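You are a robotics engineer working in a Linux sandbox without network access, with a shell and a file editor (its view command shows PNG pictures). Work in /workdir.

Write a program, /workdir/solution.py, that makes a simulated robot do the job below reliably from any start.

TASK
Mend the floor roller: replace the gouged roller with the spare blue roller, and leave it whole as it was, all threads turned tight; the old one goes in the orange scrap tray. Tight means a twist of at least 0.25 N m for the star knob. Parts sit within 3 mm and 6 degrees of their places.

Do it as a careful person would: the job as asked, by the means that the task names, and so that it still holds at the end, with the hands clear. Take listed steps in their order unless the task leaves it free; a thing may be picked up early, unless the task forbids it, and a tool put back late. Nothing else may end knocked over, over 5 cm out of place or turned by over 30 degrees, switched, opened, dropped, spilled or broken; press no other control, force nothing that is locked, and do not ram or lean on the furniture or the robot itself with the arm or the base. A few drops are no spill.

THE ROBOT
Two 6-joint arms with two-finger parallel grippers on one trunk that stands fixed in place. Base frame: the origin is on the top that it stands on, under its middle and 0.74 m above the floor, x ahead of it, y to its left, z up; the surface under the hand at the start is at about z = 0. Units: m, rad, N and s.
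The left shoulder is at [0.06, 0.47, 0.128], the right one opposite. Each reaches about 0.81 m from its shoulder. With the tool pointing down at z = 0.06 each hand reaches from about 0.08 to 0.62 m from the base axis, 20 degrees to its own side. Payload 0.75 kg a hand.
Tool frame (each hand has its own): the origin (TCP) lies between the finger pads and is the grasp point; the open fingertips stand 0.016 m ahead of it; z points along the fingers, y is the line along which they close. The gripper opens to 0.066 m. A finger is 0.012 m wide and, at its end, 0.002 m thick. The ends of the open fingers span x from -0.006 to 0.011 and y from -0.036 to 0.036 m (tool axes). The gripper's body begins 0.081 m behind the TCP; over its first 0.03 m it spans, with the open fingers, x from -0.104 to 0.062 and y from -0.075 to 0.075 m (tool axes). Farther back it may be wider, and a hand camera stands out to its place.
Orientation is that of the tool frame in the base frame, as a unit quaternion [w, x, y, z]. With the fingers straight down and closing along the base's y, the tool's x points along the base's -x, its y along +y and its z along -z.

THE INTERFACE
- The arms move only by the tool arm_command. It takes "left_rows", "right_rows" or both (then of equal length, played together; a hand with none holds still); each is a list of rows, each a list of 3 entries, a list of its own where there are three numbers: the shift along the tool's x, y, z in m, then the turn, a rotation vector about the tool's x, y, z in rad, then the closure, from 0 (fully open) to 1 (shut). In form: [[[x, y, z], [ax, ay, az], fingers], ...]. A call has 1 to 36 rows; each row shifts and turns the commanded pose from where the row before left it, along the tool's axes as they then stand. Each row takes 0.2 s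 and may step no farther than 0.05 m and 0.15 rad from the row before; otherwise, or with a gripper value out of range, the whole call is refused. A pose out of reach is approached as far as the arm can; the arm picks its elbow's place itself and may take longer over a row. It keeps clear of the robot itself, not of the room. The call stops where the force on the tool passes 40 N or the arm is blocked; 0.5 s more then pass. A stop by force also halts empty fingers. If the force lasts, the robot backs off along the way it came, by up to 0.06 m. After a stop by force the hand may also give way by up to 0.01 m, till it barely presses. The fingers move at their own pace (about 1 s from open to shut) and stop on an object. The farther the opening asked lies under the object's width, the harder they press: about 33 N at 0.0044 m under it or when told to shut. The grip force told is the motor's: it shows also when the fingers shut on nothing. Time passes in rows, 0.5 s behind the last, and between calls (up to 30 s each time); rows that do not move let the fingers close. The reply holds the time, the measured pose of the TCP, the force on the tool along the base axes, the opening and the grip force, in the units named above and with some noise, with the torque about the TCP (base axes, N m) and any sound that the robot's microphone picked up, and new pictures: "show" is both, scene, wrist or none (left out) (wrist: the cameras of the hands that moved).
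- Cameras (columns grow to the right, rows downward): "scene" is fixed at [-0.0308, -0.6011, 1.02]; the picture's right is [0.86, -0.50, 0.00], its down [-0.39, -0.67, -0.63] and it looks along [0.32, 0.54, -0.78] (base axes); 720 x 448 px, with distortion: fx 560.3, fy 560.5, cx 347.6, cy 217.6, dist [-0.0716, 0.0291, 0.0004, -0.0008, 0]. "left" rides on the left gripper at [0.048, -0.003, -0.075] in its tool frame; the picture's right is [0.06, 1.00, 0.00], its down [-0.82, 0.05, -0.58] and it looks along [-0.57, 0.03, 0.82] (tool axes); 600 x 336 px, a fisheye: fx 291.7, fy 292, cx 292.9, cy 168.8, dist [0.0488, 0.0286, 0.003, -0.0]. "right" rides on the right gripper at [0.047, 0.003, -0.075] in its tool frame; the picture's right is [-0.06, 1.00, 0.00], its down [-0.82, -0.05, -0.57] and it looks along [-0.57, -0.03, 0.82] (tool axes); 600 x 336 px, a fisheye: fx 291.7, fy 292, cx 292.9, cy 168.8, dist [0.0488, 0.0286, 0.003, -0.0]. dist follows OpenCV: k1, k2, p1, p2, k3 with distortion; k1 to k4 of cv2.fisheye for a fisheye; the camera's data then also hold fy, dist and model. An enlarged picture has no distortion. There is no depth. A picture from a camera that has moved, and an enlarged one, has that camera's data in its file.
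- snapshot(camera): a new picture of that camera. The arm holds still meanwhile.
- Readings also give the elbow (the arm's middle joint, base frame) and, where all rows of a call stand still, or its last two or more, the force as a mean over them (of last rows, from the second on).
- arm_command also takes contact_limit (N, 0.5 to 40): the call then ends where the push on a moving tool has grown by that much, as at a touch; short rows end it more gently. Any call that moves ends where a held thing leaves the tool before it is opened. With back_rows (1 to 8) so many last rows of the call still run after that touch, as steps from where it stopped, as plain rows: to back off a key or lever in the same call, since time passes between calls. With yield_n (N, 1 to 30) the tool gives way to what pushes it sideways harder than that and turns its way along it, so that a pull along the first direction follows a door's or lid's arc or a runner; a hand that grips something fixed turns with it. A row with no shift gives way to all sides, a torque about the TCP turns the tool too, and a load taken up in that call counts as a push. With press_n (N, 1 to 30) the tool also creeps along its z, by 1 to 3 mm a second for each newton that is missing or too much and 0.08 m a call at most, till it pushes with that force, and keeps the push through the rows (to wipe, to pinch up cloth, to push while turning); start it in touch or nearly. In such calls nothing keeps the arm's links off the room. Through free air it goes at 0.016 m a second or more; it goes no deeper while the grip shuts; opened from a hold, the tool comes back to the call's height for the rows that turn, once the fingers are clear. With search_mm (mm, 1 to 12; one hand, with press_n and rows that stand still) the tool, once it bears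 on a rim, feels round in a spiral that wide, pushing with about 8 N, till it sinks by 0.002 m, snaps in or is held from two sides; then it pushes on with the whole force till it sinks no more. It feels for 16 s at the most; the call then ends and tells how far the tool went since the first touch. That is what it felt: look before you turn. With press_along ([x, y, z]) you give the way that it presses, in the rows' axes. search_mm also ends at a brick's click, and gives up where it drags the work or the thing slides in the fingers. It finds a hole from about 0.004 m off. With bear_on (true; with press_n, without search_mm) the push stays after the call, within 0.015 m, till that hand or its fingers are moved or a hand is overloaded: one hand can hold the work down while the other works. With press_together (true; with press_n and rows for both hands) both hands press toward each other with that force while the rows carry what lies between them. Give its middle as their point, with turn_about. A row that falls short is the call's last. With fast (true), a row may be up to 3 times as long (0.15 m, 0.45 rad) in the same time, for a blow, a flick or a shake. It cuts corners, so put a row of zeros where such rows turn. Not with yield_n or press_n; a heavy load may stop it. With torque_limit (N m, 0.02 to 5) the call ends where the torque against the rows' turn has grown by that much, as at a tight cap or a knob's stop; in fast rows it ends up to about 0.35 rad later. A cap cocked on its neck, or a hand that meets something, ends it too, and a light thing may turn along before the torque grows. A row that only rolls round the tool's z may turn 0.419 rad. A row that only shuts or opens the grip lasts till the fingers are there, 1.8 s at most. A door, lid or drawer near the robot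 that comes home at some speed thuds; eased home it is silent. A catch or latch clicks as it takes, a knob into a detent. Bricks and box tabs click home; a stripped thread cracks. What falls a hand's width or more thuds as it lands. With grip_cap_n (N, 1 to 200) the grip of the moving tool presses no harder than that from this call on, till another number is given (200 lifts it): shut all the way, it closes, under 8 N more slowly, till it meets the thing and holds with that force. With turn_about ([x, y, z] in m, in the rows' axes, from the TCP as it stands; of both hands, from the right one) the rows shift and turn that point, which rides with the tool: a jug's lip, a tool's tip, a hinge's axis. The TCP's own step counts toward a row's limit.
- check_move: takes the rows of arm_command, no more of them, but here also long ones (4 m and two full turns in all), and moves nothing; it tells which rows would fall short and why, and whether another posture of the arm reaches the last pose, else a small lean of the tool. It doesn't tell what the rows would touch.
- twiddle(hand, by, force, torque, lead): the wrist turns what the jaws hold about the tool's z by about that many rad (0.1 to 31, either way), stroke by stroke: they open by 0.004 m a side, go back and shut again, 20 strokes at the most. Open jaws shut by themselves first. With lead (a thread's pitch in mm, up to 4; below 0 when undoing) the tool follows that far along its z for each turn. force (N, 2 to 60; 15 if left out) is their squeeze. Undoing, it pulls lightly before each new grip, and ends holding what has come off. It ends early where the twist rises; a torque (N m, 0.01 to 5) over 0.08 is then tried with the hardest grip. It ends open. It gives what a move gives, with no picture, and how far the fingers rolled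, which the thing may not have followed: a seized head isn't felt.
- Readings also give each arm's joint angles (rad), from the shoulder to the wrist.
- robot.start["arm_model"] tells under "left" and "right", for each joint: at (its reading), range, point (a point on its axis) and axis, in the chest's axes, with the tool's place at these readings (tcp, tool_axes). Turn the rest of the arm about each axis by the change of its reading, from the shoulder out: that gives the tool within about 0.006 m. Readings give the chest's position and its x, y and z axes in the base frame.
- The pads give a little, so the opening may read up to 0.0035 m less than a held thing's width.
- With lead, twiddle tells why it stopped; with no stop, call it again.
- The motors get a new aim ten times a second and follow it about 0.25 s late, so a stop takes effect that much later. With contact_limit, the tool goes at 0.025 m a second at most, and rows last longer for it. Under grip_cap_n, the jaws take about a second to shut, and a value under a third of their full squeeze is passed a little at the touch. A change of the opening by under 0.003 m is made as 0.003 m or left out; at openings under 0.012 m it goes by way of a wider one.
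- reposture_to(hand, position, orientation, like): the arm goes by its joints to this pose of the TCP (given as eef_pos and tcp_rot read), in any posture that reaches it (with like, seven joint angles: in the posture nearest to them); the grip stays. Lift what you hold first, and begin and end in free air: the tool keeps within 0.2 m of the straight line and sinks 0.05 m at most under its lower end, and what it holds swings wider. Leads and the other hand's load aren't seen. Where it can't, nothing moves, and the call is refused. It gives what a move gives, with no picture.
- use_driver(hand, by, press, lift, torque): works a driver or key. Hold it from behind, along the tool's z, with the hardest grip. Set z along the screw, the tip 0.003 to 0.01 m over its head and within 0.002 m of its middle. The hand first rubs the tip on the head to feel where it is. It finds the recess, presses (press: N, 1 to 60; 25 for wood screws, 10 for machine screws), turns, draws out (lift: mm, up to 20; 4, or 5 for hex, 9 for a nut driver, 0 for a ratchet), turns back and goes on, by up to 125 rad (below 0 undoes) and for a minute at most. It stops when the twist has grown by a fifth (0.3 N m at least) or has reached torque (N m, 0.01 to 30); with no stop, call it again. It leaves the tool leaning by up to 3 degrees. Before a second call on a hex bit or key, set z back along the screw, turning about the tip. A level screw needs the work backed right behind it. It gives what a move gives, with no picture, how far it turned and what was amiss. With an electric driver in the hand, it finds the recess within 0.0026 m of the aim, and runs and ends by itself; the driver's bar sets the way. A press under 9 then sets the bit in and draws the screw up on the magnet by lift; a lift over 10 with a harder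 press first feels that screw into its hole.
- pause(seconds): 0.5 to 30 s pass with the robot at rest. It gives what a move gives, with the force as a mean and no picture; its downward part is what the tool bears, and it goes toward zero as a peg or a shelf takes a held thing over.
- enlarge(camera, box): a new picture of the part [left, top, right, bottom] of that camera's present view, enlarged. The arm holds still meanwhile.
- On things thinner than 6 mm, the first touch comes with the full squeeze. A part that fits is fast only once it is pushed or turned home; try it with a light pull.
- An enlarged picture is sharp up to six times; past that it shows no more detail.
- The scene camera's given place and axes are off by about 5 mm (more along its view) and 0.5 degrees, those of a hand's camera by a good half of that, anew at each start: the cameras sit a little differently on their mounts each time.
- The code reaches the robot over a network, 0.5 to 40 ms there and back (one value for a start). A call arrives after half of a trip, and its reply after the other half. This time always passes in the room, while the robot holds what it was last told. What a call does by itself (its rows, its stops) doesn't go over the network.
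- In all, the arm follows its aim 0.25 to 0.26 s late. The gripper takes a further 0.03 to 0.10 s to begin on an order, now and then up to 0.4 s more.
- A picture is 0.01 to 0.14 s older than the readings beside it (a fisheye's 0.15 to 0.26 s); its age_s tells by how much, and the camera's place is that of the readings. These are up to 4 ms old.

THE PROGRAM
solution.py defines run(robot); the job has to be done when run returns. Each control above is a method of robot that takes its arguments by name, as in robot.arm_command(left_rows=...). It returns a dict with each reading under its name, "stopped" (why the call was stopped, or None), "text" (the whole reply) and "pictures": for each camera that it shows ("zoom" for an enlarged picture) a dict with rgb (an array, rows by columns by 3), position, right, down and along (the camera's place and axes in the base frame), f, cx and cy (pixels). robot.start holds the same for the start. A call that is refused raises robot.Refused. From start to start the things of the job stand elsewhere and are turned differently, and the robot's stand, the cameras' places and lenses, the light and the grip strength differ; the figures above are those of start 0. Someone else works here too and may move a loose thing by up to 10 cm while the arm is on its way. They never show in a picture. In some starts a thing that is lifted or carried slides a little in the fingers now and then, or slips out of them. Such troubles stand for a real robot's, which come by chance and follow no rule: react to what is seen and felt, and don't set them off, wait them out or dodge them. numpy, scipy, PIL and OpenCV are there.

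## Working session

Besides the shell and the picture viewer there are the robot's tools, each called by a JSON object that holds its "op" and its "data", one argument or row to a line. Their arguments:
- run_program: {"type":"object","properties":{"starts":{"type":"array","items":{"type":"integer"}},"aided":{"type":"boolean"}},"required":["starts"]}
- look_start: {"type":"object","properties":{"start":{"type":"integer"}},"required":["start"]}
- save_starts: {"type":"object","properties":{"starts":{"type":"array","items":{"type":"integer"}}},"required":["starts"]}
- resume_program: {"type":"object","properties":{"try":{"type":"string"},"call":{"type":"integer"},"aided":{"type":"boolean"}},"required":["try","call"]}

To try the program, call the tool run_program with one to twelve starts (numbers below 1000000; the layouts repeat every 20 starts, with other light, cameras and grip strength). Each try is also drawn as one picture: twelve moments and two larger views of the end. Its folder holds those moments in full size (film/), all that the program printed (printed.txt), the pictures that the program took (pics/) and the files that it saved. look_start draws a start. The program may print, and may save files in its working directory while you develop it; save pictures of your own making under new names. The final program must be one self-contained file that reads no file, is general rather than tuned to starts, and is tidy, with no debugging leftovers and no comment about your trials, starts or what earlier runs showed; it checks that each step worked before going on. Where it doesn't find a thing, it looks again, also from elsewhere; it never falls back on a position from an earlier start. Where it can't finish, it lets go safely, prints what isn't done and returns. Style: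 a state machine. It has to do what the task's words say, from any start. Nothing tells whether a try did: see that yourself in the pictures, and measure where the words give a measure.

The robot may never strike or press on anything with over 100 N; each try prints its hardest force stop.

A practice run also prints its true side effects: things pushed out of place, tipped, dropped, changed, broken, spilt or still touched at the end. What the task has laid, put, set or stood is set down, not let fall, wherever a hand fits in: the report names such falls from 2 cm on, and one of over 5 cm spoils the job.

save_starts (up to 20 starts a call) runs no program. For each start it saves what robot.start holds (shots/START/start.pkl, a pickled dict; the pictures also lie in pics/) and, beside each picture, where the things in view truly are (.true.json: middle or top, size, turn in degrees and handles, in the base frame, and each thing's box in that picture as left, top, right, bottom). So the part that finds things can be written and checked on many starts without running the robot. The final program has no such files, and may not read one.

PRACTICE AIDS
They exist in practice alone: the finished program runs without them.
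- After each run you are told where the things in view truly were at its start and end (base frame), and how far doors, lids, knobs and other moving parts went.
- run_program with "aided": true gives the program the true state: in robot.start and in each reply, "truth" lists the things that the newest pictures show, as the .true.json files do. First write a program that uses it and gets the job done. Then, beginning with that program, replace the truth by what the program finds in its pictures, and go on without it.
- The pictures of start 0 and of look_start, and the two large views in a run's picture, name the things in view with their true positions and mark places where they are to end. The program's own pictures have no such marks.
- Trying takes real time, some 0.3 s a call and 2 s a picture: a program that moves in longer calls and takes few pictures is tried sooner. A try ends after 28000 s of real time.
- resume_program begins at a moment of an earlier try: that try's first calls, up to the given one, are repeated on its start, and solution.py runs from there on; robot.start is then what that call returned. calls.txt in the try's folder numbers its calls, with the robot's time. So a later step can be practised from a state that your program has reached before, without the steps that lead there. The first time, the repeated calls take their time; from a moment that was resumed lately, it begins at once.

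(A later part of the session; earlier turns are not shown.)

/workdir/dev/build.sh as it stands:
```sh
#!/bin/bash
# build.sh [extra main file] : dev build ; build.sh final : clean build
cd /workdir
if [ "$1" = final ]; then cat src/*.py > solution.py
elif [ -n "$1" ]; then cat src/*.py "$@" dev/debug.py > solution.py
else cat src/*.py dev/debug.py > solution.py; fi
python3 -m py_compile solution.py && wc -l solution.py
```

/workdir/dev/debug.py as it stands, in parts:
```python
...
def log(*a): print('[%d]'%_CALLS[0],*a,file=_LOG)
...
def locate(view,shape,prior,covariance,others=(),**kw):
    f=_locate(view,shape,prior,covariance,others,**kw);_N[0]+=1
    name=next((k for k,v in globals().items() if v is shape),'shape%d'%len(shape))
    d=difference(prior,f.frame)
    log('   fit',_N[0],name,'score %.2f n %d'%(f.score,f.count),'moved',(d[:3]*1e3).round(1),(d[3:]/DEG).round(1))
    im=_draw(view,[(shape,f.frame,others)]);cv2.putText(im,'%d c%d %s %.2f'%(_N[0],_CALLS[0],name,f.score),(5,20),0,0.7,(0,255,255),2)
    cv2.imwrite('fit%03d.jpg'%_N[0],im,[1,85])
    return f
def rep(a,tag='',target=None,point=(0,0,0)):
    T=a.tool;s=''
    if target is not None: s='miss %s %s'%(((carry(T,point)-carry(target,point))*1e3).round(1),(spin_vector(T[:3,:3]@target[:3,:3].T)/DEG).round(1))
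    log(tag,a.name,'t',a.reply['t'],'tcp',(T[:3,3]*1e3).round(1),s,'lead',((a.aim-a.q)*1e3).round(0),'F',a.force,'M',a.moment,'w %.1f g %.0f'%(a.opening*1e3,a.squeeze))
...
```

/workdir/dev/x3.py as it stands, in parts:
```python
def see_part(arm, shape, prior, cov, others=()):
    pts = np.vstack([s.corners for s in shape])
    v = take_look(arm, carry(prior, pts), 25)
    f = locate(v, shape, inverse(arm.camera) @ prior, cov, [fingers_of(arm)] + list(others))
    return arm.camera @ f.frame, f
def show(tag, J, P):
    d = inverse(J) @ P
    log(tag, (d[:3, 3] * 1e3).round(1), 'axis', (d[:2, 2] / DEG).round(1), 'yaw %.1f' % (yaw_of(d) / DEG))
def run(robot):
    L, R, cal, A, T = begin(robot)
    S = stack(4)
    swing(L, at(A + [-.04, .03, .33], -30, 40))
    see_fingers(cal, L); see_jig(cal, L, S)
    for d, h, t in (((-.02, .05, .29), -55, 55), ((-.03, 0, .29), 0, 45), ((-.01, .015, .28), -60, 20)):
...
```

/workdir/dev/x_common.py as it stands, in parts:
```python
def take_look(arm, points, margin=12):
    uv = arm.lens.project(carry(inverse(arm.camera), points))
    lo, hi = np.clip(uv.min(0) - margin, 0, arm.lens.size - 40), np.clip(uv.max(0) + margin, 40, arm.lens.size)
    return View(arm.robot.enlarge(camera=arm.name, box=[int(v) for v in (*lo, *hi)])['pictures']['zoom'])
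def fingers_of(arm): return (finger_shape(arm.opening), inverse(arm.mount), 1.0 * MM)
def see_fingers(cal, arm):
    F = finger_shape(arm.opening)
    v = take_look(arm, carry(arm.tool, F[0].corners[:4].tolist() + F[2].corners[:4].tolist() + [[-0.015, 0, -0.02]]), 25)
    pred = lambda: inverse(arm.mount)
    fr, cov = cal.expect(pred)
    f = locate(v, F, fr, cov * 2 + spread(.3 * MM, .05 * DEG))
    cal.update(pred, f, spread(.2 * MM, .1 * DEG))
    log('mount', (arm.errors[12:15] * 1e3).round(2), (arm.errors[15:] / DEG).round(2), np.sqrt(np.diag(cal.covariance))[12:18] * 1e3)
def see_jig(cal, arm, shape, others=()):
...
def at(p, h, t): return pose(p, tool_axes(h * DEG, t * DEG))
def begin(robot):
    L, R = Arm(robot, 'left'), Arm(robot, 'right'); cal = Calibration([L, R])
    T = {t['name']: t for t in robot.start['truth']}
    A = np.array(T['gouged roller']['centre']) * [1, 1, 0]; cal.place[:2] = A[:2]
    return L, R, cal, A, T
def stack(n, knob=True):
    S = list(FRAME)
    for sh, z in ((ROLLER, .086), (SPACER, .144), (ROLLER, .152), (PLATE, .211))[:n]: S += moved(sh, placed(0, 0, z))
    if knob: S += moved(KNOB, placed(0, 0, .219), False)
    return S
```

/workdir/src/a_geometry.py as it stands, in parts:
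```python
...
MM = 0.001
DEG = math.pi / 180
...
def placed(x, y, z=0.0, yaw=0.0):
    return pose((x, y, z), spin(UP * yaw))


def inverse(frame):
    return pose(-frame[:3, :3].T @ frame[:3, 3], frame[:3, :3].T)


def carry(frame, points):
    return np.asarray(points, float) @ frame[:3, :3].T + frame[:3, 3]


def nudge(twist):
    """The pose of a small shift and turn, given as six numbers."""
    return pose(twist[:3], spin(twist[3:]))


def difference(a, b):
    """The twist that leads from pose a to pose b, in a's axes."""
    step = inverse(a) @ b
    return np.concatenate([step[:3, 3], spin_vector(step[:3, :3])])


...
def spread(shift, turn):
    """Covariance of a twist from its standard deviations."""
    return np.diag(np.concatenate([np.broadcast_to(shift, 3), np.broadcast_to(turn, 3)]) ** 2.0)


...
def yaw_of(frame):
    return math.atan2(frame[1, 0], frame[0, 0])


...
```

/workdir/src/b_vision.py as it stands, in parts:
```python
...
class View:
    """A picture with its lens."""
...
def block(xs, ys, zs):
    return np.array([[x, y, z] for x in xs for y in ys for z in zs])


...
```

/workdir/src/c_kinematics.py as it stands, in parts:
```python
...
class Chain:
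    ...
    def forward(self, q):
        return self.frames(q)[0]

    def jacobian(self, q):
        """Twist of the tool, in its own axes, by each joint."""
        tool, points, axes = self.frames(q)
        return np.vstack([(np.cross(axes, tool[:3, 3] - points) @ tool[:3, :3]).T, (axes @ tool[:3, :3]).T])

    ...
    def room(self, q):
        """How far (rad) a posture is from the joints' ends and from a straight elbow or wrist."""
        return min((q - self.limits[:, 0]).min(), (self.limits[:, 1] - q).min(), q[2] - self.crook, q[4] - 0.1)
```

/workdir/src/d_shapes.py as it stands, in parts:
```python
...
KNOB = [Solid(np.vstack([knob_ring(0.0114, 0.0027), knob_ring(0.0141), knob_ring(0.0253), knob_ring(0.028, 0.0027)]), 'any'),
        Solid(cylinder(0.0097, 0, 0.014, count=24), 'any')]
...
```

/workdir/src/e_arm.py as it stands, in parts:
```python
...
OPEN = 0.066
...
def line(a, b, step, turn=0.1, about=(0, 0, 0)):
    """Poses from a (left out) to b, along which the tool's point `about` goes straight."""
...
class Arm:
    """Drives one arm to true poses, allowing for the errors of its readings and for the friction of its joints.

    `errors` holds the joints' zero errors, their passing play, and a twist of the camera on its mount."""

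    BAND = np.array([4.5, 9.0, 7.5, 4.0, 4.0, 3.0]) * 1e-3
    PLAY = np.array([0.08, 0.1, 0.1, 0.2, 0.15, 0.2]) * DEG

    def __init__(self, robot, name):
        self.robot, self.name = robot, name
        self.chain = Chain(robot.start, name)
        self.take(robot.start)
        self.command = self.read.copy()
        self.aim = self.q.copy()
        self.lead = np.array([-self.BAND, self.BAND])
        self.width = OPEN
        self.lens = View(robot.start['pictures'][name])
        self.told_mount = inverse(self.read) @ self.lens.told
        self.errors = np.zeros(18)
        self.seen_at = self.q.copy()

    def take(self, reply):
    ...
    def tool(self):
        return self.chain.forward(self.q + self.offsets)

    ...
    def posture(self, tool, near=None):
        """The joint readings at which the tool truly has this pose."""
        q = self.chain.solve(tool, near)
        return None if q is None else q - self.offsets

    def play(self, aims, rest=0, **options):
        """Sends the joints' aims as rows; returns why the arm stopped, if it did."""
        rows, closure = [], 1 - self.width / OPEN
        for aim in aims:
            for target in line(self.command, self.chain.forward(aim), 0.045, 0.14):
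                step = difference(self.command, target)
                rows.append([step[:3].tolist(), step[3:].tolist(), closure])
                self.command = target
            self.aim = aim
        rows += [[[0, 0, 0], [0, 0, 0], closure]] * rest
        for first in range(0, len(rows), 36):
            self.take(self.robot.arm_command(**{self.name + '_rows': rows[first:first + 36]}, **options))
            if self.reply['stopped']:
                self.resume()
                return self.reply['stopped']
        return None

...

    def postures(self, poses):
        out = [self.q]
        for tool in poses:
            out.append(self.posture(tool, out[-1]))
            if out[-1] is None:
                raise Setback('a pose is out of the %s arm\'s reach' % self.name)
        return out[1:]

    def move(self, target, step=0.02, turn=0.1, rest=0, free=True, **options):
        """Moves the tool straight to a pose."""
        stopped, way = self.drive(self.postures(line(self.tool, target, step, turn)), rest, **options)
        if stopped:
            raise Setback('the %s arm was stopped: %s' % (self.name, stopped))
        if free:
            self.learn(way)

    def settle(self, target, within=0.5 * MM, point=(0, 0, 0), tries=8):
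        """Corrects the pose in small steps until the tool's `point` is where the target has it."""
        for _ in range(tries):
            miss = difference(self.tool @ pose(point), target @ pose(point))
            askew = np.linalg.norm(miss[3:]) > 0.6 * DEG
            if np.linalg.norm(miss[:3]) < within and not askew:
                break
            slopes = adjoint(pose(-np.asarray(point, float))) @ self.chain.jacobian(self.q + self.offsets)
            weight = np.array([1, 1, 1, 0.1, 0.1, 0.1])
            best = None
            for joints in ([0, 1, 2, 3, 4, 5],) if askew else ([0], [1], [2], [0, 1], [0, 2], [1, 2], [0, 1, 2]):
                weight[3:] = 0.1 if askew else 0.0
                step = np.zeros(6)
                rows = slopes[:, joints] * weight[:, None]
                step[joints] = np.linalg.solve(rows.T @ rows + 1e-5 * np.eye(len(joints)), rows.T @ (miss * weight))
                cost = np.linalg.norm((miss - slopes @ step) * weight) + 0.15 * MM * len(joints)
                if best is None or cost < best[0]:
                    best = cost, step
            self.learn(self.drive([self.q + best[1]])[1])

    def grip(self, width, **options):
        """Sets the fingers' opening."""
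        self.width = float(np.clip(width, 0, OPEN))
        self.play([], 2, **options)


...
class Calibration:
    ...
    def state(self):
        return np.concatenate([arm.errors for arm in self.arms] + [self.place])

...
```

```bash
cd /workdir
python3 - <<'E'
s=open('src/e_arm.py').read()
old=s[s.index("    def play(self"):s.index("    def postures(self")]
new='''    def follow(self, view):
        """Brings the posture up to the moment of a picture."""
        step = difference(self.read, view.told @ inverse(self.told_mount))
        self.q = self.q + np.linalg.lstsq(self.chain.jacobian(self.q), step, rcond=0.01)[0]
        self.read = self.read @ nudge(step)

    def play(self, aims, rest=0, **options):
        """Sends joint aims as rows, where a number in their place sets the fingers' opening."""
        rows, still = [], [0.0, 0.0, 0.0]
        for aim in aims:
            if np.isscalar(aim):
                self.width = float(np.clip(aim, 0, OPEN))
                rows.append([still, still, 1 - self.width / OPEN])
                continue
            for target in line(self.command, self.chain.forward(aim), 0.045, 0.4 if options.get('fast') else 0.145):
                step = difference(self.command, target)
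                rows.append([step[:3].tolist(), step[3:].tolist(), 1 - self.width / OPEN])
                self.command = target
            self.aim = aim
        rows += [[still, still, 1 - self.width / OPEN]] * rest
        for first in range(0, len(rows), 36):
            self.take(self.robot.arm_command(**{self.name + '_rows': rows[first:first + 36]}, **options))
            if self.reply['stopped'] or 'out of reach' in self.reply['text']:
                self.aim, self.command = self.q.copy(), self.read.copy()
                return self.reply['stopped'] or 'out of reach'
        return None

    def drive(self, postures, rest=0, **options):
        """Goes through postures, with each joint's aim ahead of it by the lead that overcomes its friction."""
        aims, last = [], self.q
        self.way = np.zeros(6)
        lead = np.clip(self.aim - self.q, self.bias - self.band, self.bias + self.band)
        for q in postures:
            if not np.isscalar(q):
                going = np.abs(q - last) > 0.0006
                self.way = np.where(going, np.sign(q - last), self.way)
                lead = np.where(going, self.bias + self.way * self.band, lead)
                last = np.where(going, q, last)
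            aims.append(q if np.isscalar(q) else last + lead)
        return self.play(aims, rest, **options)

    def learn(self):
        """Notes the leads at which the joints have come to rest in free air."""
        surprise = (self.aim - self.q - self.bias - self.way * self.band) * np.abs(self.way)
        self.bias += 0.45 * surprise
        self.band = np.clip(self.band + 0.1 * surprise * self.way, 0.5 * self.BAND, 1.6 * self.BAND)

'''
s=s.replace(old,new)
s=s.replace("BAND = np.array([4.5, 9.0, 7.5, 4.0, 4.0, 3.0]) * 1e-3","BAND = np.array([3.5, 9.5, 6.0, 2.0, 2.2, 1.6]) * 1e-3")
s=s.replace("        self.lead = np.array([-self.BAND, self.BAND])\n","        self.bias, self.band, self.way = np.zeros(6), self.BAND.copy(), np.zeros(6)\n")
s=s.replace("""            out.append(self.posture(tool, out[-1]))
            if out[-1] is None:""","""            out.append(self.posture(tool, out[-1]))
            if out[-1] is None or self.chain.room(out[-1]) < 0.03:""")
s=s.replace("stopped, way = self.drive(","stopped = self.drive(").replace("self.learn(way)","self.learn()").replace("self.learn(self.drive([self.q + best[1]])[1])","self.drive([self.q + best[1]])\n            self.learn()")
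s=s.replace("""        self.width = float(np.clip(width, 0, OPEN))
        self.play([], 2, **options)""","""        self.play([width], **options)""")
open('src/e_arm.py','w').write(s)
s=open('dev/x_common.py').read()
s=s.replace("    return View(arm.robot.enlarge(camera=arm.name, box=[int(v) for v in (*lo, *hi)])['pictures']['zoom'])","    v = View(arm.robot.enlarge(camera=arm.name, box=[int(v) for v in (*lo, *hi)])['pictures']['zoom']); q = arm.q; arm.follow(v); log('   follow', ((arm.q - q) * 1e3).round(1))\n    return v")
s+='''def see_part(arm, shape, prior, cov, others=()):
    pts = np.vstack([s.corners for s in shape])
    v = take_look(arm, carry(prior, pts), 25)
    f = locate(v, shape, inverse(arm.camera) @ prior, cov, [fingers_of(arm)] + list(others))
    return arm.camera @ f.frame, f
def show(tag, J, P):
    d = inverse(J) @ P
    log(tag, (d[:3, 3] * 1e3).round(1), 'axis', (d[:2, 2] / DEG).round(1), 'yaw %.1f' % (yaw_of(d) / DEG))
def sync(arm, T):
    q = arm.posture(T); C = arm.chain.forward(q); x, y, z, w = Rotation.from_matrix(C[:3, :3]).as_quat()
    arm.take(arm.robot.reposture_to(hand=arm.name, position=C[:3, 3].tolist(), orientation=[w, x, y, z], like=np.insert(q, 2, 0).tolist()))
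    arm.command, arm.aim = C, q; rep(arm, 'sync', T)
'''
open('dev/x_common.py','w').write(s)
E
cat > dev/x4.py <<'E'
def run(robot):
    L, R, cal, A, T = begin(robot)
    S = stack(4)
    sync(L, at(A + [-.04, .03, .33], -30, 40))
    see_fingers(cal, L); see_jig(cal, L, S)
    rad = math.atan2(A[1] - .47, A[0] - .06) / DEG
    tg = at(A + [-.02, .03, .29], rad + 90, 30); L.move(tg, .03, .14, rest=2); rep(L, 'moved', tg); see_jig(cal, L, S)
    H = .0225
    for lean, sweep in ((0, 300), (7, 180), (15, 120)):
        qs = [L.posture(cal.jig @ at((0, 0, z + H), rad + 180 + h, -lean)) for h in np.linspace(-sweep / 2 - 20, sweep / 2 + 20, 7) for z in (.219, .24)]
        if all(q is not None and L.chain.room(q) > .06 for q in qs): break
    log('lean', lean, sweep)
    tg = at(A + [0, 0, .27], rad + 180, -20); L.move(tg, .03, .14, rest=2); rep(L, 'moved', tg); see_jig(cal, L, S)
    J = cal.jig; z = .219
    K, f = see_part(L, KNOB, J @ placed(0, 0, z), spread(1.5 * MM, [1 * DEG, 1 * DEG, 5 * DEG])); show('knob', J, K)
    P = lambda h, z: J @ at((0, 0, z + H), h, -lean)
    h0 = rad + 180 - sweep / 2; h0 = 60 * round(h0 / 60) if abs(60 * round(h0 / 60) - h0) < 20 else h0; h1 = h0 + sweep
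    def arc(a, b, z0, z1, step=17):
        n = math.ceil(abs(b - a) / step)
        return [P(a + (b - a) * s, z0 + (z1 - z0) * s) for s in np.arange(1, n + 1) / n]
    def go(items, **kw):
        qs, last = [], L.q
        for it in items:
            if np.isscalar(it): qs.append(it)
            else:
                last = L.posture(it, last); assert L.chain.room(last) > .02; qs.append(last)
        return L.drive(qs, **kw)
    L.grip(.05)
    L.move(P(rad + 180, z), .008); assert not go(arc(rad + 180, h0, z, z), fast=True); rep(L, 'ready', P(h0, z))
    rise = 1.25 * MM * sweep / 360
    for i in range(36):
        assert not go([0.0] + arc(h0, h1, z, z + rise + .006), fast=True, rest=1); z += rise; rep(L, 'turned %.1f' % (z * 1e3), P(h1, z))
        if L.tool[2, 3] - P(h1, z)[2, 3] > .004 and z > .224:
            go([P(h1, z + .012)], rest=1); rep(L, 'pulled', P(h1, z))
            if L.tool[2, 3] - P(h1, z)[2, 3] > .009: log('OFF', i); break
        assert not go([P(h1, z), P(h1, z), .05] + arc(h1, h0, z, z), fast=True); rep(L, 'back', P(h0, z))
        if i % 3 == 0:
            K, f = see_part(L, KNOB, J @ placed(0, 0, z), spread(1.5 * MM, [1 * DEG, 1 * DEG, 15 * DEG])); show('knob %.1f' % (z * 1e3), J, K)
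            assert f.score > .35
    go(arc(h1, h1 - 60 * round(sweep / 120), z + .02, z + .02), fast=True, rest=2); hm = h1 - 60 * round(sweep / 120)
    hold = inverse(P(h1, z)) @ J @ placed(0, 0, z, h1 * DEG)
    K, f = see_part(L, KNOB, L.tool @ hold, spread(2.5 * MM, [3 * DEG, 3 * DEG, 15 * DEG])); log('hold', difference(hold, inverse(L.tool) @ K)); hold = inverse(L.tool) @ K
    take_look(L, carry(J, block((-.016, .016), (-.016, .016), (.219, .245))))
    see_jig(cal, L, stack(4, False), [(KNOB, inverse(L.camera) @ K, 1 * MM)]); J = cal.jig
    rep(L, 'end'); _pickle.dump((cal.state(), L.command, L.aim, L.bias, L.band, L.told_mount, hold, lean, sweep, h0, hm, z), open('state.pkl', 'wb'))
E
dev/build.sh dev/x_common.py dev/x4.py
```

```text
867 solution.py
```

{"op": "run_program", "data": {
  "starts": [1,4,11,10],
  "aided": true
}}

```text
start 1: the program crashed; ended at 128 s after 49 calls; force stops 0; side effects: none; picture: runs/009_start1/film.png
truly, at the start (base frame, m): blue roller middle [0.25, 0.1, 0.049], turned -90.0 degrees; nylon spacer middle [0.25, 0.1, 0.082], turned -90.0 degrees; spare blue roller middle [0.285, -0.016, 0.029], turned -58.0 degrees; nylon spacer middle [0.25, 0.1, 0.148], turned -90.0 degrees; blue roller middle [0.25, 0.1, 0.181], turned -90.0 degrees; side plate bar middle [0.271, 0.1, 0.215], turned -90.0 degrees; star knob middle [0.25, 0.1, 0.233], turned -90.0 degrees; gouged roller middle [0.25, 0.1, 0.115], turned -90.0 degrees; scrap top [0.241, -0.163, 0.004], turned -126.0 degrees; hand roller frame middle [0.4, 0.1, 0.121], turned -90.0 degrees; roller leaflet middle [0.482, 0.433, 0.133], turned -90.0 degrees; orange scrap tray middle [0.241, -0.163, 0.015], turned -126.0 degrees
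truly, at the end (base frame, m): blue roller middle [0.25, 0.1, 0.049], turned -90.0 degrees; nylon spacer middle [0.25, 0.1, 0.082], turned -90.0 degrees; spare blue roller middle [0.285, -0.016, 0.029], turned -58.0 degrees; nylon spacer middle [0.25, 0.1, 0.148], turned -90.0 degrees; blue roller middle [0.25, 0.1, 0.181], turned -90.0 degrees; side plate bar middle [0.271, 0.1, 0.215], turned -90.0 degrees; star knob middle [0.381, 0.132, 0.026], turned 103.0 degrees; gouged roller middle [0.25, 0.1, 0.115], turned -90.0 degrees; scrap top [0.241, -0.163, 0.004], turned -126.0 degrees; hand roller frame middle [0.399, 0.1, 0.121], turned -90.0 degrees; orange scrap tray middle [0.241, -0.163, 0.015], turned -126.0 degrees; roller leaflet middle [0.482, 0.433, 0.133], turned -90.0 degrees
real 207 s, calls 49
Traceback (most recent call last):
  File "solution.py", line 866, in run
    try: _run(_Spy(robot))
         ~~~~^^^^^^^^^^^^^
  File "solution.py", line 816, in run
    assert f.score > .35
           ^^^^^^^^^^^^^
AssertionError

start 4: the program crashed; ended at 6 s after 5 calls; force stops 0; side effects: none; picture: runs/009_start4/film.png
truly, at the start (base frame, m): blue roller middle [0.3, 0.0, 0.049], turned -90.0 degrees; nylon spacer middle [0.3, 0.0, 0.082], turned -90.0 degrees; spare blue roller middle [0.199, -0.067, 0.029], turned -21.0 degrees; nylon spacer middle [0.3, 0.0, 0.148], turned -90.0 degrees; blue roller middle [0.3, 0.0, 0.181], turned -90.0 degrees; side plate bar middle [0.321, 0.0, 0.215], turned -90.0 degrees; star knob middle [0.3, 0.0, 0.233], turned -90.0 degrees; gouged roller middle [0.3, 0.0, 0.115], turned -90.0 degrees; scrap top [0.253, -0.28, 0.004], turned 46.0 degrees; roller leaflet middle [0.528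, 0.359, 0.133], turned -106.0 degrees; hand roller frame middle [0.45, 0.0, 0.121], turned -90.0 degrees; orange scrap tray middle [0.253, -0.28, 0.015], turned 46.0 degrees
truly, at the end (base frame, m): blue roller middle [0.3, 0.0, 0.049], turned -90.0 degrees; nylon spacer middle [0.3, 0.0, 0.082], turned -90.0 degrees; spare blue roller middle [0.199, -0.067, 0.029], turned -21.0 degrees; nylon spacer middle [0.3, 0.0, 0.148], turned -90.0 degrees; blue roller middle [0.3, 0.0, 0.181], turned -90.0 degrees; side plate bar middle [0.321, 0.0, 0.215], turned -90.0 degrees; star knob middle [0.3, 0.0, 0.233], turned -90.0 degrees; gouged roller middle [0.3, 0.0, 0.115], turned -90.0 degrees; scrap top [0.253, -0.28, 0.004], turned 46.0 degrees; hand roller frame middle [0.45, 0.0, 0.121], turned -90.0 degrees; orange scrap tray middle [0.253, -0.28, 0.015], turned 46.0 degrees; roller leaflet middle [0.528, 0.359, 0.133], turned -106.0 degrees
real 6 s, calls 5
Traceback (most recent call last):
  File "solution.py", line 866, in run
    try: _run(_Spy(robot))
         ~~~~^^^^^^^^^^^^^
  File "solution.py", line 790, in run
    tg = at(A + [0, 0, .27], rad + 180, -20); L.move(tg, .03, .14, rest=2); rep(L, 'moved', tg); see_jig(cal, L, S)
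                                              ~~~~~~^^^^^^^^^^^^^^^^^^^^^^
  File "solution.py", line 643, in move
    stopped = self.drive(self.postures(line(self.tool, target, step, turn)), rest, **options)
                         ~~~~~~~~~~~~~^^^^^^^^^^^^^^^^^^^^^^^^^^^^^^^^^^^^^
  File "solution.py", line 638, in postures
    raise Setback('a pose is out of the %s arm\'s reach' % self.name)
<run_path>.Setback: a pose is out of the left arm's reach

start 11: the program ran to its end; ended at 119 s after 57 calls; force stops 0; side effects: jr knob is still touched; picture: runs/009_start11/film.png
truly, at the start (base frame, m): blue roller middle [0.25, 0.0, 0.049], turned -90.0 degrees; nylon spacer middle [0.25, 0.0, 0.082], turned -90.0 degrees; spare blue roller middle [0.329, 0.091, 0.029], turned 100.0 degrees; blue roller middle [0.25, 0.0, 0.181], turned -90.0 degrees; side plate bar middle [0.271, 0.0, 0.215], turned -90.0 degrees; star knob middle [0.25, 0.0, 0.233], turned -90.0 degrees; gouged roller middle [0.25, 0.0, 0.115], turned -90.0 degrees; scrap top [0.318, -0.135, 0.004], turned -89.0 degrees; roller leaflet middle [0.448, 0.366, 0.133], turned -72.0 degrees; hand roller frame middle [0.4, 0.0, 0.121], turned -90.0 degrees; orange scrap tray middle [0.318, -0.135, 0.015], turned -89.0 degrees
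truly, at the end (base frame, m): blue roller middle [0.25, 0.0, 0.049], turned -90.0 degrees; nylon spacer middle [0.25, 0.0, 0.082], turned -90.0 degrees; spare blue roller middle [0.329, 0.091, 0.029], turned 100.0 degrees; blue roller middle [0.25, 0.0, 0.181], turned -90.0 degrees; side plate bar middle [0.271, 0.001, 0.215], turned -90.0 degrees; star knob middle [0.253, -0.001, 0.258], turned -147.0 degrees; gouged roller middle [0.25, 0.0, 0.115], turned -90.0 degrees; scrap top [0.318, -0.135, 0.004], turned -89.0 degrees; hand roller frame middle [0.399, 0.0, 0.121], turned -90.0 degrees; orange scrap tray middle [0.318, -0.135, 0.015], turned -89.0 degrees; roller leaflet middle [0.448, 0.366, 0.133], turned -72.0 degrees
real 233 s, calls 57

start 10: the program ran to its end; ended at 106 s after 45 calls; force stops 0; side effects: jr knob is still touched; picture: runs/009_start10/film.png
truly, at the start (base frame, m): blue roller middle [0.2, 0.1, 0.049], turned -90.0 degrees; spare blue roller middle [0.205, -0.027, 0.029], turned -39.0 degrees; nylon spacer middle [0.2, 0.1, 0.148], turned -90.0 degrees; blue roller middle [0.2, 0.1, 0.181], turned -90.0 degrees; side plate bar middle [0.221, 0.1, 0.215], turned -90.0 degrees; star knob middle [0.2, 0.1, 0.233], turned -90.0 degrees; gouged roller middle [0.2, 0.1, 0.115], turned -90.0 degrees; scrap top [0.3, -0.17, 0.004], turned -90.0 degrees; hand roller frame middle [0.35, 0.1, 0.121], turned -90.0 degrees; roller leaflet middle [0.384, 0.392, 0.133], turned -107.0 degrees; orange scrap tray middle [0.3, -0.17, 0.015], turned -90.0 degrees
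truly, at the end (base frame, m): blue roller middle [0.2, 0.1, 0.049], turned -90.0 degrees; spare blue roller middle [0.205, -0.027, 0.029], turned -39.0 degrees; nylon spacer middle [0.2, 0.1, 0.148], turned -90.0 degrees; blue roller middle [0.2, 0.1, 0.181], turned -90.0 degrees; side plate bar middle [0.221, 0.1, 0.215], turned -90.0 degrees; star knob middle [0.204, 0.097, 0.261], turned -36.0 degrees; gouged roller middle [0.2, 0.1, 0.115], turned -90.0 degrees; scrap top [0.3, -0.17, 0.004], turned -90.0 degrees; hand roller frame middle [0.35, 0.1, 0.121], turned -90.0 degrees; orange scrap tray middle [0.3, -0.17, 0.015], turned -90.0 degrees; roller leaflet middle [0.384, 0.392, 0.133], turned -107.0 degrees
real 191 s, calls 45
```

```bash
cd /workdir; for s in 1 11 10; do ls -la --time-style=full-iso runs/009_start$s/fit001.jpg | awk '{print $7}';  grep -vE "fit |follow" runs/009_start$s/log.txt | cut -c1-200 | sed 's/lead.*F/F/;s/left t//' | grep -v back; done; grep -E "follow|sync|moved left" runs/009_start1/log.txt | cut -c1-220
```

```text
05:04:08.280605575
[1] sync  3.0 tcp [210.3 127.1 322.4] miss [ 0.3 -2.9 -7.6] [1.3 0.7 0.5] F [ 1.1 -9.2  6. ] M [0.19 0.19 0.13] w 65.9 g 0
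[2] mount [3.71 2.85 0.26] [-0.07 -0.06 -0.36] [0.2856 0.2879 0.2073 2.2172 2.0563 1.6324]
[3] cal [ 0.11 -0.04 -0.08 -1.48  0.73 -1.25] [ 0.   -0.   -0.   -0.01  0.   -0.01] [3.7 2.8 0.3] [ 0.2521  0.1031 -0.0001  0.0245]
[4] moved  6.4 tcp [230.3 128.7 281.9] miss [ 0.3 -1.3 -8.1] [ 1.3  0.4 -0. ] F [-1.4  9.4 -5.6] M [-0.22 -0.16 -0.11] w 65.9 g 0
[5] cal [ 0.1  -0.06 -0.13 -0.97  0.11 -2.19] [ 0.04 -0.03 -0.01  0.16 -0.04 -0.02] [3.6 2.8 0.3] [0.2511 0.1003 0.0002 0.0068]
[5] lean 7 180
[6] moved  10.4 tcp [250.8 100.3 265. ] miss [ 0.8  0.3 -5. ] [0.9 0.5 0.1] F [  5.4 -10.2   5.7] M [ 0.33  0.03 -0.01] w 65.9 g 0
[7] cal [ 0.12 -0.11 -0.13 -0.92  0.01 -2.31] [ 0.03 -0.    0.01  0.13 -0.09 -0.14] [3.8 2.7 0.3] [0.2512 0.1002 0.0006 0.0064]
[8] knob [  0.2   0.3 218.9] axis [-0.5 -0.2] yaw 0.4
[11] ready  14.8 tcp [251.1 100.1 240.8] miss [-0.1 -0.1 -1.3] [ 0.1 -0.3  0. ] F [-7.   9.7 -7. ] M [-0.17 -0.25  0.08] w 50.0 g 0
[12] turned 219.6  18.3 tcp [250.6  99.3 241.1] miss [-0.5 -0.9 -1.6] [ 0.4  0.7 -0.5] F [ -3.7  11.1 -12.6] M [-0.52  0.06 -0.1 ] w 38.2 g 33
[14] knob 219.6 [ -0.3  -1.3 220. ] axis [0.3 0.3] yaw -1.1
[15] turned 220.2  25.6 tcp [250.   98.9 241.4] miss [-1.2 -1.3 -1.9] [ 0.6  0.7 -0.6] F [ -6.   13.3 -12. ] M [-0.44  0.04 -0.08] w 38.2 g 33
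[17] turned 220.9  32.5 tcp [250.7  99.1 242.2] miss [-0.5 -1.1 -1.8] [ 0.4  0.6 -0.2] F [ -4.5  13.1 -10.2] M [-0.61 -0.03 -0.1 ] w 38.2 g 34
[19] turned 221.5  39.3 tcp [250.4  99.5 242.4] miss [-0.8 -0.7 -2.1] [ 0.3  0.6 -0.4] F [ -5.2  12.3 -11.6] M [-0.6  0.  -0.1] w 38.2 g 32
[21] knob 221.5 [ -0.6  -1.2 221.6] axis [0.7 0.3] yaw -3.3
[22] turned 222.1  46.5 tcp [250.4  99.3 241.8] miss [-0.8 -0.9 -3.4] [ 0.4  0.8 -0.5] F [ -4.9  13.3 -10.7] M [-0.71 -0.11 -0.11] w 37.4 g 32
[24] turned 222.7  53.5 tcp [250.5  99.4 242.3] miss [-0.7 -0.8 -3.5] [ 0.4  0.6 -0.6] F [ -4.6  12.1 -12.5] M [-0.81 -0.08 -0.12] w 37.4 g 33
[26] turned 223.4  60.5 tcp [250.6  99.4 243. ] miss [-0.6 -0.9 -3.4] [ 0.2  0.7 -0.4] F [ -5.1  11.2 -10.9] M [-0.65 -0.05 -0.11] w 37.4 g 34
[28] knob 223.4 [ -0.4  -1.2 223.4] axis [0.4 0.2] yaw -5.8
[29] turned 224.0  67.7 tcp [249.8  99.4 243.8] miss [-1.4 -0.9 -3.3] [ 0.2  0.6 -0.8] F [ -5.7  11.  -12.3] M [-0.67 -0.11 -0.13] w 37.8 g 33
[31] turned 224.6  74.5 tcp [250.8  99.4 244.1] miss [-0.4 -0.8 -3.6] [ 0.5  0.7 -0.4] F [-2.8  9.3 -8.5] M [-0.61 -0.05 -0.11] w 37.4 g 33
[33] turned 225.2  81.4 tcp [249.5  99.5 244.7] miss [-1.6 -0.7 -3.6] [ 0.4  0.6 -0.6] F [ -3.8  11.4 -11.3] M [-0.78  0.04 -0.1 ] w 37.4 g 33
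[35] knob 225.2 [ -0.2  -1.4 225.5] axis [0.3 0.2] yaw -5.7
[36] turned 225.9  88.9 tcp [249.5  99.8 245.8] miss [-1.7 -0.4 -3.1] [ 0.3  0.6 -0.6] F [ -5.4  11.6 -11.9] M [-0.81 -0.08 -0.09] w 37.8 g 33
[38] turned 226.5  95.9 tcp [249.7  99.  246.2] miss [-1.5 -1.2 -3.4] [ 0.2  0.7 -0.8] F [ -5.   11.6 -12. ] M [-0.74 -0.1  -0.11] w 37.8 g 34
[40] turned 227.1  102.9 tcp [251.5 101.8 252.1] miss [0.3 1.5 1.9] [-0.1  0.3 -0.3] F [-4.3  9.5 -5. ] M [-0.18  0.09 -0.05] w 37.8 g 33
[42] knob 227.1 [ -0.8  -0.8 227.3] axis [0.2 0.1] yaw -10.1
[43] turned 227.7  110.0 tcp [251.3 103.4 254. ] miss [0.1 3.2 3.2] [-0.   0.3 -0.3] F [-4.5 11.5 -6. ] M [-0.33 -0.02 -0.07] w 37.8 g 33
[45] turned 228.4  117.0 tcp [251.  102.9 253.2] miss [-0.2  2.6  1.7] [-0.2  0.4 -0.6] F [-4.5 11.6 -6.4] M [-0.29 -0.04 -0.07] w 36.7 g 32
[46]    reply arm_command 120.6 None ['heard: thud']
[47] turned 229.0  124.3 tcp [250.6 102.6 255.1] miss [-0.6  2.3  3.1] [-0.   0.2 -0.7] F [-4.4 11.  -6.8] M [-0.27 -0.04 -0.06] w 0.0 g 26
[49] knob 229.0 [  3.   -0.6 230.5] axis [0.2 0.3] yaw -0.6
05:04:08.216203408
[1] sync  2.4 tcp [209.2  30.9 320.9] miss [-0.8  0.9 -9.1] [1.3 0.7 0.1] F [-0.7  8.9 -4.8] M [0.15 0.18 0.13] w 66.0 g 0
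[2] mount [ 0.89 -1.46  1.21] [-0.16  0.14  0.05] [0.2768 0.2761 0.2058 2.0595 1.9948 1.6239]
[3] cal [ 0.3   0.36  0.33 -3.25 -1.49 -0.38] [ 0.    0.01  0.01 -0.02 -0.01 -0.  ] [ 0.9 -1.4  1.2] [0.2622 0.0037 0.0002 0.0104]
[4] moved  5.6 tcp [230.7  28.3 280.4] miss [ 0.7 -1.7 -9.6] [ 1.4  0.3 -0.2] F [ -2.4  20.5 -11.7] M [-0.21 -0.16 -0.1 ] w 66.0 g 0
[5] cal [ 0.32  0.05  0.7  -3.21 -1.62 -0.35] [ 0.02  0.01 -0.02  0.03 -0.08 -0.03] [ 0.9 -1.4  1.2] [0.2619 0.0054 0.0002 0.0109]
[5] lean 15 120
[6] moved  9.5 tcp [250.5  -1.3 260.5] miss [ 0.5 -1.3 -9.5] [ 1.4  0.6 -0. ] F [  7.  -17.7   8.2] M [ 0.29  0.1  -0.01] w 66.0 g 0
[7] cal [ 0.35  0.39 -0.09 -3.23 -1.1  -0.23] [-0.05 -0.04 -0.12 -0.14 -0.11 -0.18] [ 1.  -0.9  1.3] [0.2611 0.0052 0.0006 0.0186]
[8] knob [  0.2   0.2 219. ] axis [-0.2  0.1] yaw -0.1
[11] ready  13.7 tcp [261.5   5.1 240.8] miss [ 0.4 -0.1 -1.3] [ 0.2 -0.3  0.1] F [-7.9 15.1 -8.7] M [-0.16 -0.23  0.1 ] w 50.0 g 0
[12] turned 219.4  16.4 tcp [259.8   3.  241.8] miss [-1.3 -2.2 -0.8] [-0.1  0.6  0.2] F [-5.2 18.6 -9.8] M [-0.88  0.2  -0.1 ] w 38.4 g 33
[14] knob 219.4 [ -0.    1.  218.6] axis [ 0.4 -0.1] yaw -3.4
[15] turned 219.8  22.4 tcp [259.5   2.1 242.2] miss [-1.6 -3.1 -0.8] [0.2 0.8 0.3] F [ -6.5  18.6 -10.8] M [-1.01  0.02 -0.14] w 38.4 g 33
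[17] turned 220.3  28.1 tcp [259.2   2.4 243.2] miss [-1.9 -2.8 -0.2] [0.  0.7 0.4] F [ -5.   18.7 -10.3] M [-1.01  0.11 -0.15] w 38.4 g 33
[19] turned 220.7  34.0 tcp [259.6   2.4 243.2] miss [-1.5 -2.8 -0.6] [0.2 0.9 0.4] F [ -5.8  19.1 -11.9] M [-1.01  0.08 -0.13] w 38.4 g 33
[21] knob 220.7 [  0.1   0.9 220. ] axis [0.3 0.2] yaw -3.5
[22] turned 221.1  40.0 tcp [258.9   2.3 244.4] miss [-2.3 -2.9  0.1] [0.2 0.6 0.4] F [ -4.9  18.6 -11.4] M [-1.01  0.02 -0.11] w 38.4 g 33
[24] turned 221.5  45.7 tcp [259.7   2.2 244.5] miss [-1.5 -3.  -0.2] [0.3 0.5 0.2] F [-3.6 14.3 -8.5] M [-0.75  0.15 -0.12] w 38.4 g 33
[26] turned 221.9  51.4 tcp [259.6   2.8 245. ] miss [-1.6 -2.4 -0. ] [0.3 0.6 0.1] F [ -6.   18.5 -10.4] M [-0.94  0.16 -0.15] w 38.4 g 33
[28] knob 221.9 [ -0.1   1.1 221.3] axis [ 0.5 -0.2] yaw -3.9
[29] turned 222.3  57.3 tcp [259.6   2.2 246. ] miss [-1.5 -3.   0.6] [-0.   0.8  0.4] F [ -4.9  19.2 -10.9] M [-1.01  0.07 -0.14] w 38.4 g 33
[31] turned 222.8  63.0 tcp [259.5   1.8 246.9] miss [-1.7 -3.4  1. ] [0.1 0.6 0.2] F [ -5.7  18.7 -10.7] M [-1.15 -0.03 -0.11] w 38.4 g 33
[33] turned 223.2  68.7 tcp [259.6   2.3 246.9] miss [-1.5 -2.9  0.6] [0.1 0.6 0.2] F [ -6.3  19.2 -11.4] M [-0.98  0.14 -0.14] w 38.4 g 33
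[35] knob 223.2 [  0.3   1.1 222.6] axis [ 0.2 -0.2] yaw -1.1
[36] turned 223.6  74.7 tcp [259.8   2.4 247.6] miss [-1.4 -2.8  0.8] [-0.1  0.7  0.2] F [ -5.5  19.9 -10.5] M [-1.01  0.1  -0.12] w 38.4 g 33
[38] turned 224.0  80.5 tcp [259.3   2.  248.2] miss [-1.8 -3.2  1.1] [ 0.1  0.8 -0. ] F [ -6.1  18.4 -11.4] M [-1.08  0.15 -0.15] w 38.4 g 33
[40] turned 224.4  86.2 tcp [259.4   2.2 248.4] miss [-1.7 -3.   0.9] [0.3 0.7 0. ] F [-4.6 15.3 -8.9] M [-0.82  0.25 -0.14] w 38.4 g 34
[42] knob 224.4 [  0.1   0.8 223.9] axis [0.2 0.1] yaw -1.3
[43] turned 224.8  92.2 tcp [258.9   2.  249.5] miss [-2.2 -3.2  1.5] [0.1 0.7 0.1] F [ -7.   19.7 -11.4] M [-1.01  0.12 -0.17] w 38.4 g 33
[45] turned 225.3  98.1 tcp [259.3   1.3 249.6] miss [-1.8 -3.9  1.2] [0.1 0.6 0.2] F [ -5.9  18.7 -11.2] M [-1.25  0.11 -0.15] w 38.4 g 33
[47] turned 225.7  103.8 tcp [259.9   1.8 250.1] miss [-1.2 -3.4  1.3] [0.  0.8 0.1] F [ -6.1  19.7 -11.8] M [-0.96  0.02 -0.14] w 38.4 g 33
[49] knob 225.7 [  0.4   1.5 225.2] axis [ 0.3 -0. ] yaw -0.9
[50] turned 226.1  109.9 tcp [259.    2.2 251. ] miss [-2.1 -3.   1.8] [ 0.   0.8 -0.1] F [ -6.2  19.2 -12. ] M [-1.06  0.12 -0.14] w 38.4 g 33
[52] turned 226.5  115.8 tcp [260.2   4.7 255.4] miss [-1.  -0.5  5.8] [ 0.3  0.5 -0.3] F [ -5.8  19.2 -11.3] M [-0.25 -0.01 -0.09] w 38.4 g 33
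[53] pulled  116.8 tcp [260.6   4.3 261.2] miss [-0.5 -0.9 11.5] [ 0.2  0.5 -0.1] F [ -6.5  19.5 -11.5] M [-0.26  0.03 -0.06] w 38.4 g 33
[53] OFF 17
[55] hold [-0.0005 -0.0003 -0.0004 -0.0141  0.006   0.052 ]
[57] cal [ 0.36  0.37 -0.04 -3.3  -0.99  0.05] [-0.05  0.01 -0.15 -0.15 -0.15  0.03] [ 0.9 -0.8  1.4] [0.261  0.006  0.0004 0.0228]
[57] end  118.5 tcp [263.3   5.2 267.1]  F [  7.4 -19.5  10.8] M [0.3  0.01 0.04] w 38.4 g 33
05:04:08.724528675
[1] sync  2.9 tcp [159.8 127.2 322.4] miss [-0.2 -2.8 -7.6] [1.3 0.4 0.4] F [ -0.8 -10.6   6.5] M [0.26 0.12 0.16] w 65.9 g 0
[2] mount [ 1.44 -1.32  0.5 ] [ 0.04  0.12 -0.2 ] [0.2804 0.2814 0.2069 2.1032 2.0049 1.6281]
[3] cal [-0.1   0.24  0.38 -0.66 -0.98  0.99] [-0.    0.01  0.01 -0.   -0.01  0.01] [ 1.4 -1.3  0.5] [ 0.1986  0.0963  0.0002 -0.0258]
[4] moved  6.2 tcp [180.1 128.6 283.1] miss [ 0.1 -1.4 -6.9] [ 1.3  0.3 -0.4] F [-0.3 11.1 -6.1] M [-0.32 -0.16 -0.15] w 65.9 g 0
[5] cal [ 0.03  0.02  0.54 -1.08  0.02  2.31] [-0.    0.   -0.02 -0.01  0.01  0.03] [ 1.4 -1.2  0.5] [0.2002 0.1016 0.0003 0.0002]
[5] lean 7 180
[6] moved  10.2 tcp [199.7  99.8 263.4] miss [-0.3 -0.2 -6.6] [1.  0.4 0. ] F [  4.5 -11.9   5.6] M [0.33 0.04 0.02] w 65.9 g 0
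[7] cal [-0.07 -0.13  0.7  -1.06 -0.11  2.17] [ 0.   -0.07  0.03  0.04  0.05 -0.06] [ 1.6 -1.3  0.5] [ 0.2009  0.1018  0.0003 -0.0004]
[8] knob [  0.2   0.3 218.7] axis [-0.1 -0.2] yaw 0.2
[11] ready  14.6 tcp [201.9 101.5 241.2] miss [ 1.  -0.4 -0.6] [ 0.1 -0.2  0.2] F [-4.9  9.1 -6.1] M [-0.26 -0.14  0.04] w 50.0 g 0
[12] turned 219.6  17.9 tcp [202.2 100.  242.7] miss [ 1.3 -1.8  0.2] [0.6 0.2 0.3] F [-1.5 11.  -8.7] M [-0.91 -0.09 -0.08] w 38.5 g 34
[14] knob 219.6 [ -1.3   1.1 219.4] axis [ 0.3 -0.2] yaw -4.7
[15] turned 220.2  25.0 tcp [201.7 100.8 242.7] miss [ 0.8 -1.1 -0.4] [0.5 0.5 0.1] F [ -2.   12.3 -13.9] M [-1.06 -0.19 -0.11] w 38.5 g 34
[17] turned 220.9  31.9 tcp [200.8  99.9 243.7] miss [-0.1 -1.9  0. ] [ 0.5  0.4 -0. ] F [ -2.   11.5 -11.5] M [-0.98 -0.09 -0.11] w 38.5 g 33
[19] turned 221.5  38.7 tcp [201.1 100.5 244.4] miss [ 0.2 -1.4  0.2] [ 0.5  0.3 -0.3] F [-3.3 10.2 -9.9] M [-0.9  -0.06 -0.08] w 38.5 g 32
[21] knob 221.5 [ -1.7   0.3 221.5] axis [ 0.3 -0. ] yaw -5.3
[22] turned 222.1  45.8 tcp [200.6  99.7 245.3] miss [-0.3 -2.2  0.3] [ 0.7  0.4 -0.1] F [ -3.   11.3 -15. ] M [-1.04 -0.14 -0.12] w 38.5 g 32
[24] turned 222.7  52.6 tcp [200.2 100.3 246.5] miss [-0.7 -1.6  0.9] [ 0.7  0.5 -0.3] F [ -3.8  11.9 -11.6] M [-0.73 -0.19 -0.07] w 38.5 g 33
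[26] turned 223.4  59.5 tcp [200.2 100.1 247.4] miss [-0.7 -1.8  1.2] [ 0.6  0.6 -0.2] F [-3.7 11.9 -9.8] M [-0.95 -0.14 -0.08] w 38.5 g 33
[28] knob 223.4 [ -1.5   1.5 223.1] axis [ 0.2 -0.4] yaw -6.8
[29] turned 224.0  66.8 tcp [200.  100.  248.1] miss [-0.9 -1.9  1.3] [ 0.5  0.5 -0.2] F [ -3.5  10.9 -10.2] M [-0.89 -0.07 -0.07] w 38.5 g 33
[31] turned 224.6  73.9 tcp [200.1  99.3 249.3] miss [-0.8 -2.5  1.9] [ 0.7  0.7 -0.3] F [ -3.8  11.9 -11.9] M [-0.91 -0.1  -0.16] w 38.5 g 33
[33] turned 225.2  80.9 tcp [200.2  99.4 250.2] miss [-0.7 -2.4  2.1] [ 0.6  0.6 -0.6] F [-4.5 11.  -9.1] M [-0.95 -0.1  -0.11] w 38.5 g 33
[35] knob 225.2 [ -0.9   1.2 225.4] axis [0.3 0.2] yaw -9.9
[36] turned 225.9  88.5 tcp [199.2  99.2 251.1] miss [-1.7 -2.7  2.4] [ 0.5  0.8 -0.6] F [ -4.6  10.7 -12.2] M [-0.9  -0.03 -0.07] w 38.5 g 33
[38] turned 226.5  95.3 tcp [200.3 100.6 251.9] miss [-0.6 -1.3  2.6] [ 0.6  0.7 -0.4] F [-3.7 11.  -9.8] M [-0.91 -0.07 -0.09] w 38.5 g 33
[40] turned 227.1  102.3 tcp [203.7 102.4 257.4] miss [2.8 0.6 7.5] [ 0.1  0.3 -0.4] F [-3.1 11.7 -8. ] M [-0.32 -0.06 -0.07] w 38.5 g 33
[41] pulled  103.2 tcp [203.7 102.6 266.4] miss [ 2.8  0.7 16.5] [-0.1 -0.  -0. ] F [ 0.2  1.4 -4.7] M [0.   0.1  0.03] w 38.5 g 33
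[41] OFF 12
[43] hold [-0.0028 -0.0003 -0.003  -0.0106 -0.0021 -0.42  ]
[45] cal [ 0.01 -0.24  0.81 -1.14 -0.03  2.41] [ 0.02 -0.01 -0.06 -0.06  0.03 -0.03] [ 1.7 -1.3  0.5] [0.2005 0.1027 0.0002 0.003 ]
[45] end  105.7 tcp [204.2 101.8 272.1]  F [-2.6  6.9 -5.4] M [-0.26 -0.05  0.01] w 38.5 g 33
[1] sync left t 3.0 tcp [210.3 127.1 322.4] miss [ 0.3 -2.9 -7.6] [1.3 0.7 0.5] lead [  2. -22.   5.  -7. -11.  -4.] F [ 1.1 -9.2  6. ] M [0.19 0.19 0.13] w 65.9 g 0
[2]    follow [ 4.6  7.5 -5.3 -6.2  1.4  5.1]
[3]    follow [ 0.4 -3.1  4.  -0.4 -4.9  0.1]
[4] moved left t 6.4 tcp [230.3 128.7 281.9] miss [ 0.3 -1.3 -8.1] [ 1.3  0.4 -0. ] lead [ -2.  -5. -15.  -1.   3.   2.] F [-1.4  9.4 -5.6] M [-0.22 -0.16 -0.11] w 65.9 g 0
[5]    follow [  1.1   8.9 -11.3  -3.4   6.1   0.2]
[6] moved left t 10.4 tcp [250.8 100.3 265. ] miss [ 0.8  0.3 -5. ] [0.9 0.5 0.1] lead [ -1. -25.   3.   1.  -9.   2.] F [  5.4 -10.2   5.7] M [ 0.33  0.03 -0.01] w 65.9 g 0
[7]    follow [-1.3  6.8 -9.3  0.5  5.3 -1. ]
[8]    follow [-0.2 -0.3  0.4  0.1 -0.1 -0.1]
[14]    follow [  4.9   9.5 -13.8  -2.6   5.8   5.7]
[21]    follow [  4.3   8.4 -12.1  -1.4   3.9   4.6]
[28]    follow [  4.2   8.6 -11.8  -2.5   3.8   6. ]
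[35]    follow [  4.3   9.7 -13.   -2.3   4.2   4.2]
[42]    follow [  5.    7.9 -11.5  -2.6   2.6   5.9]
[49]    follow [  5.    7.9 -10.5  -3.3   2.5   3.7]
```

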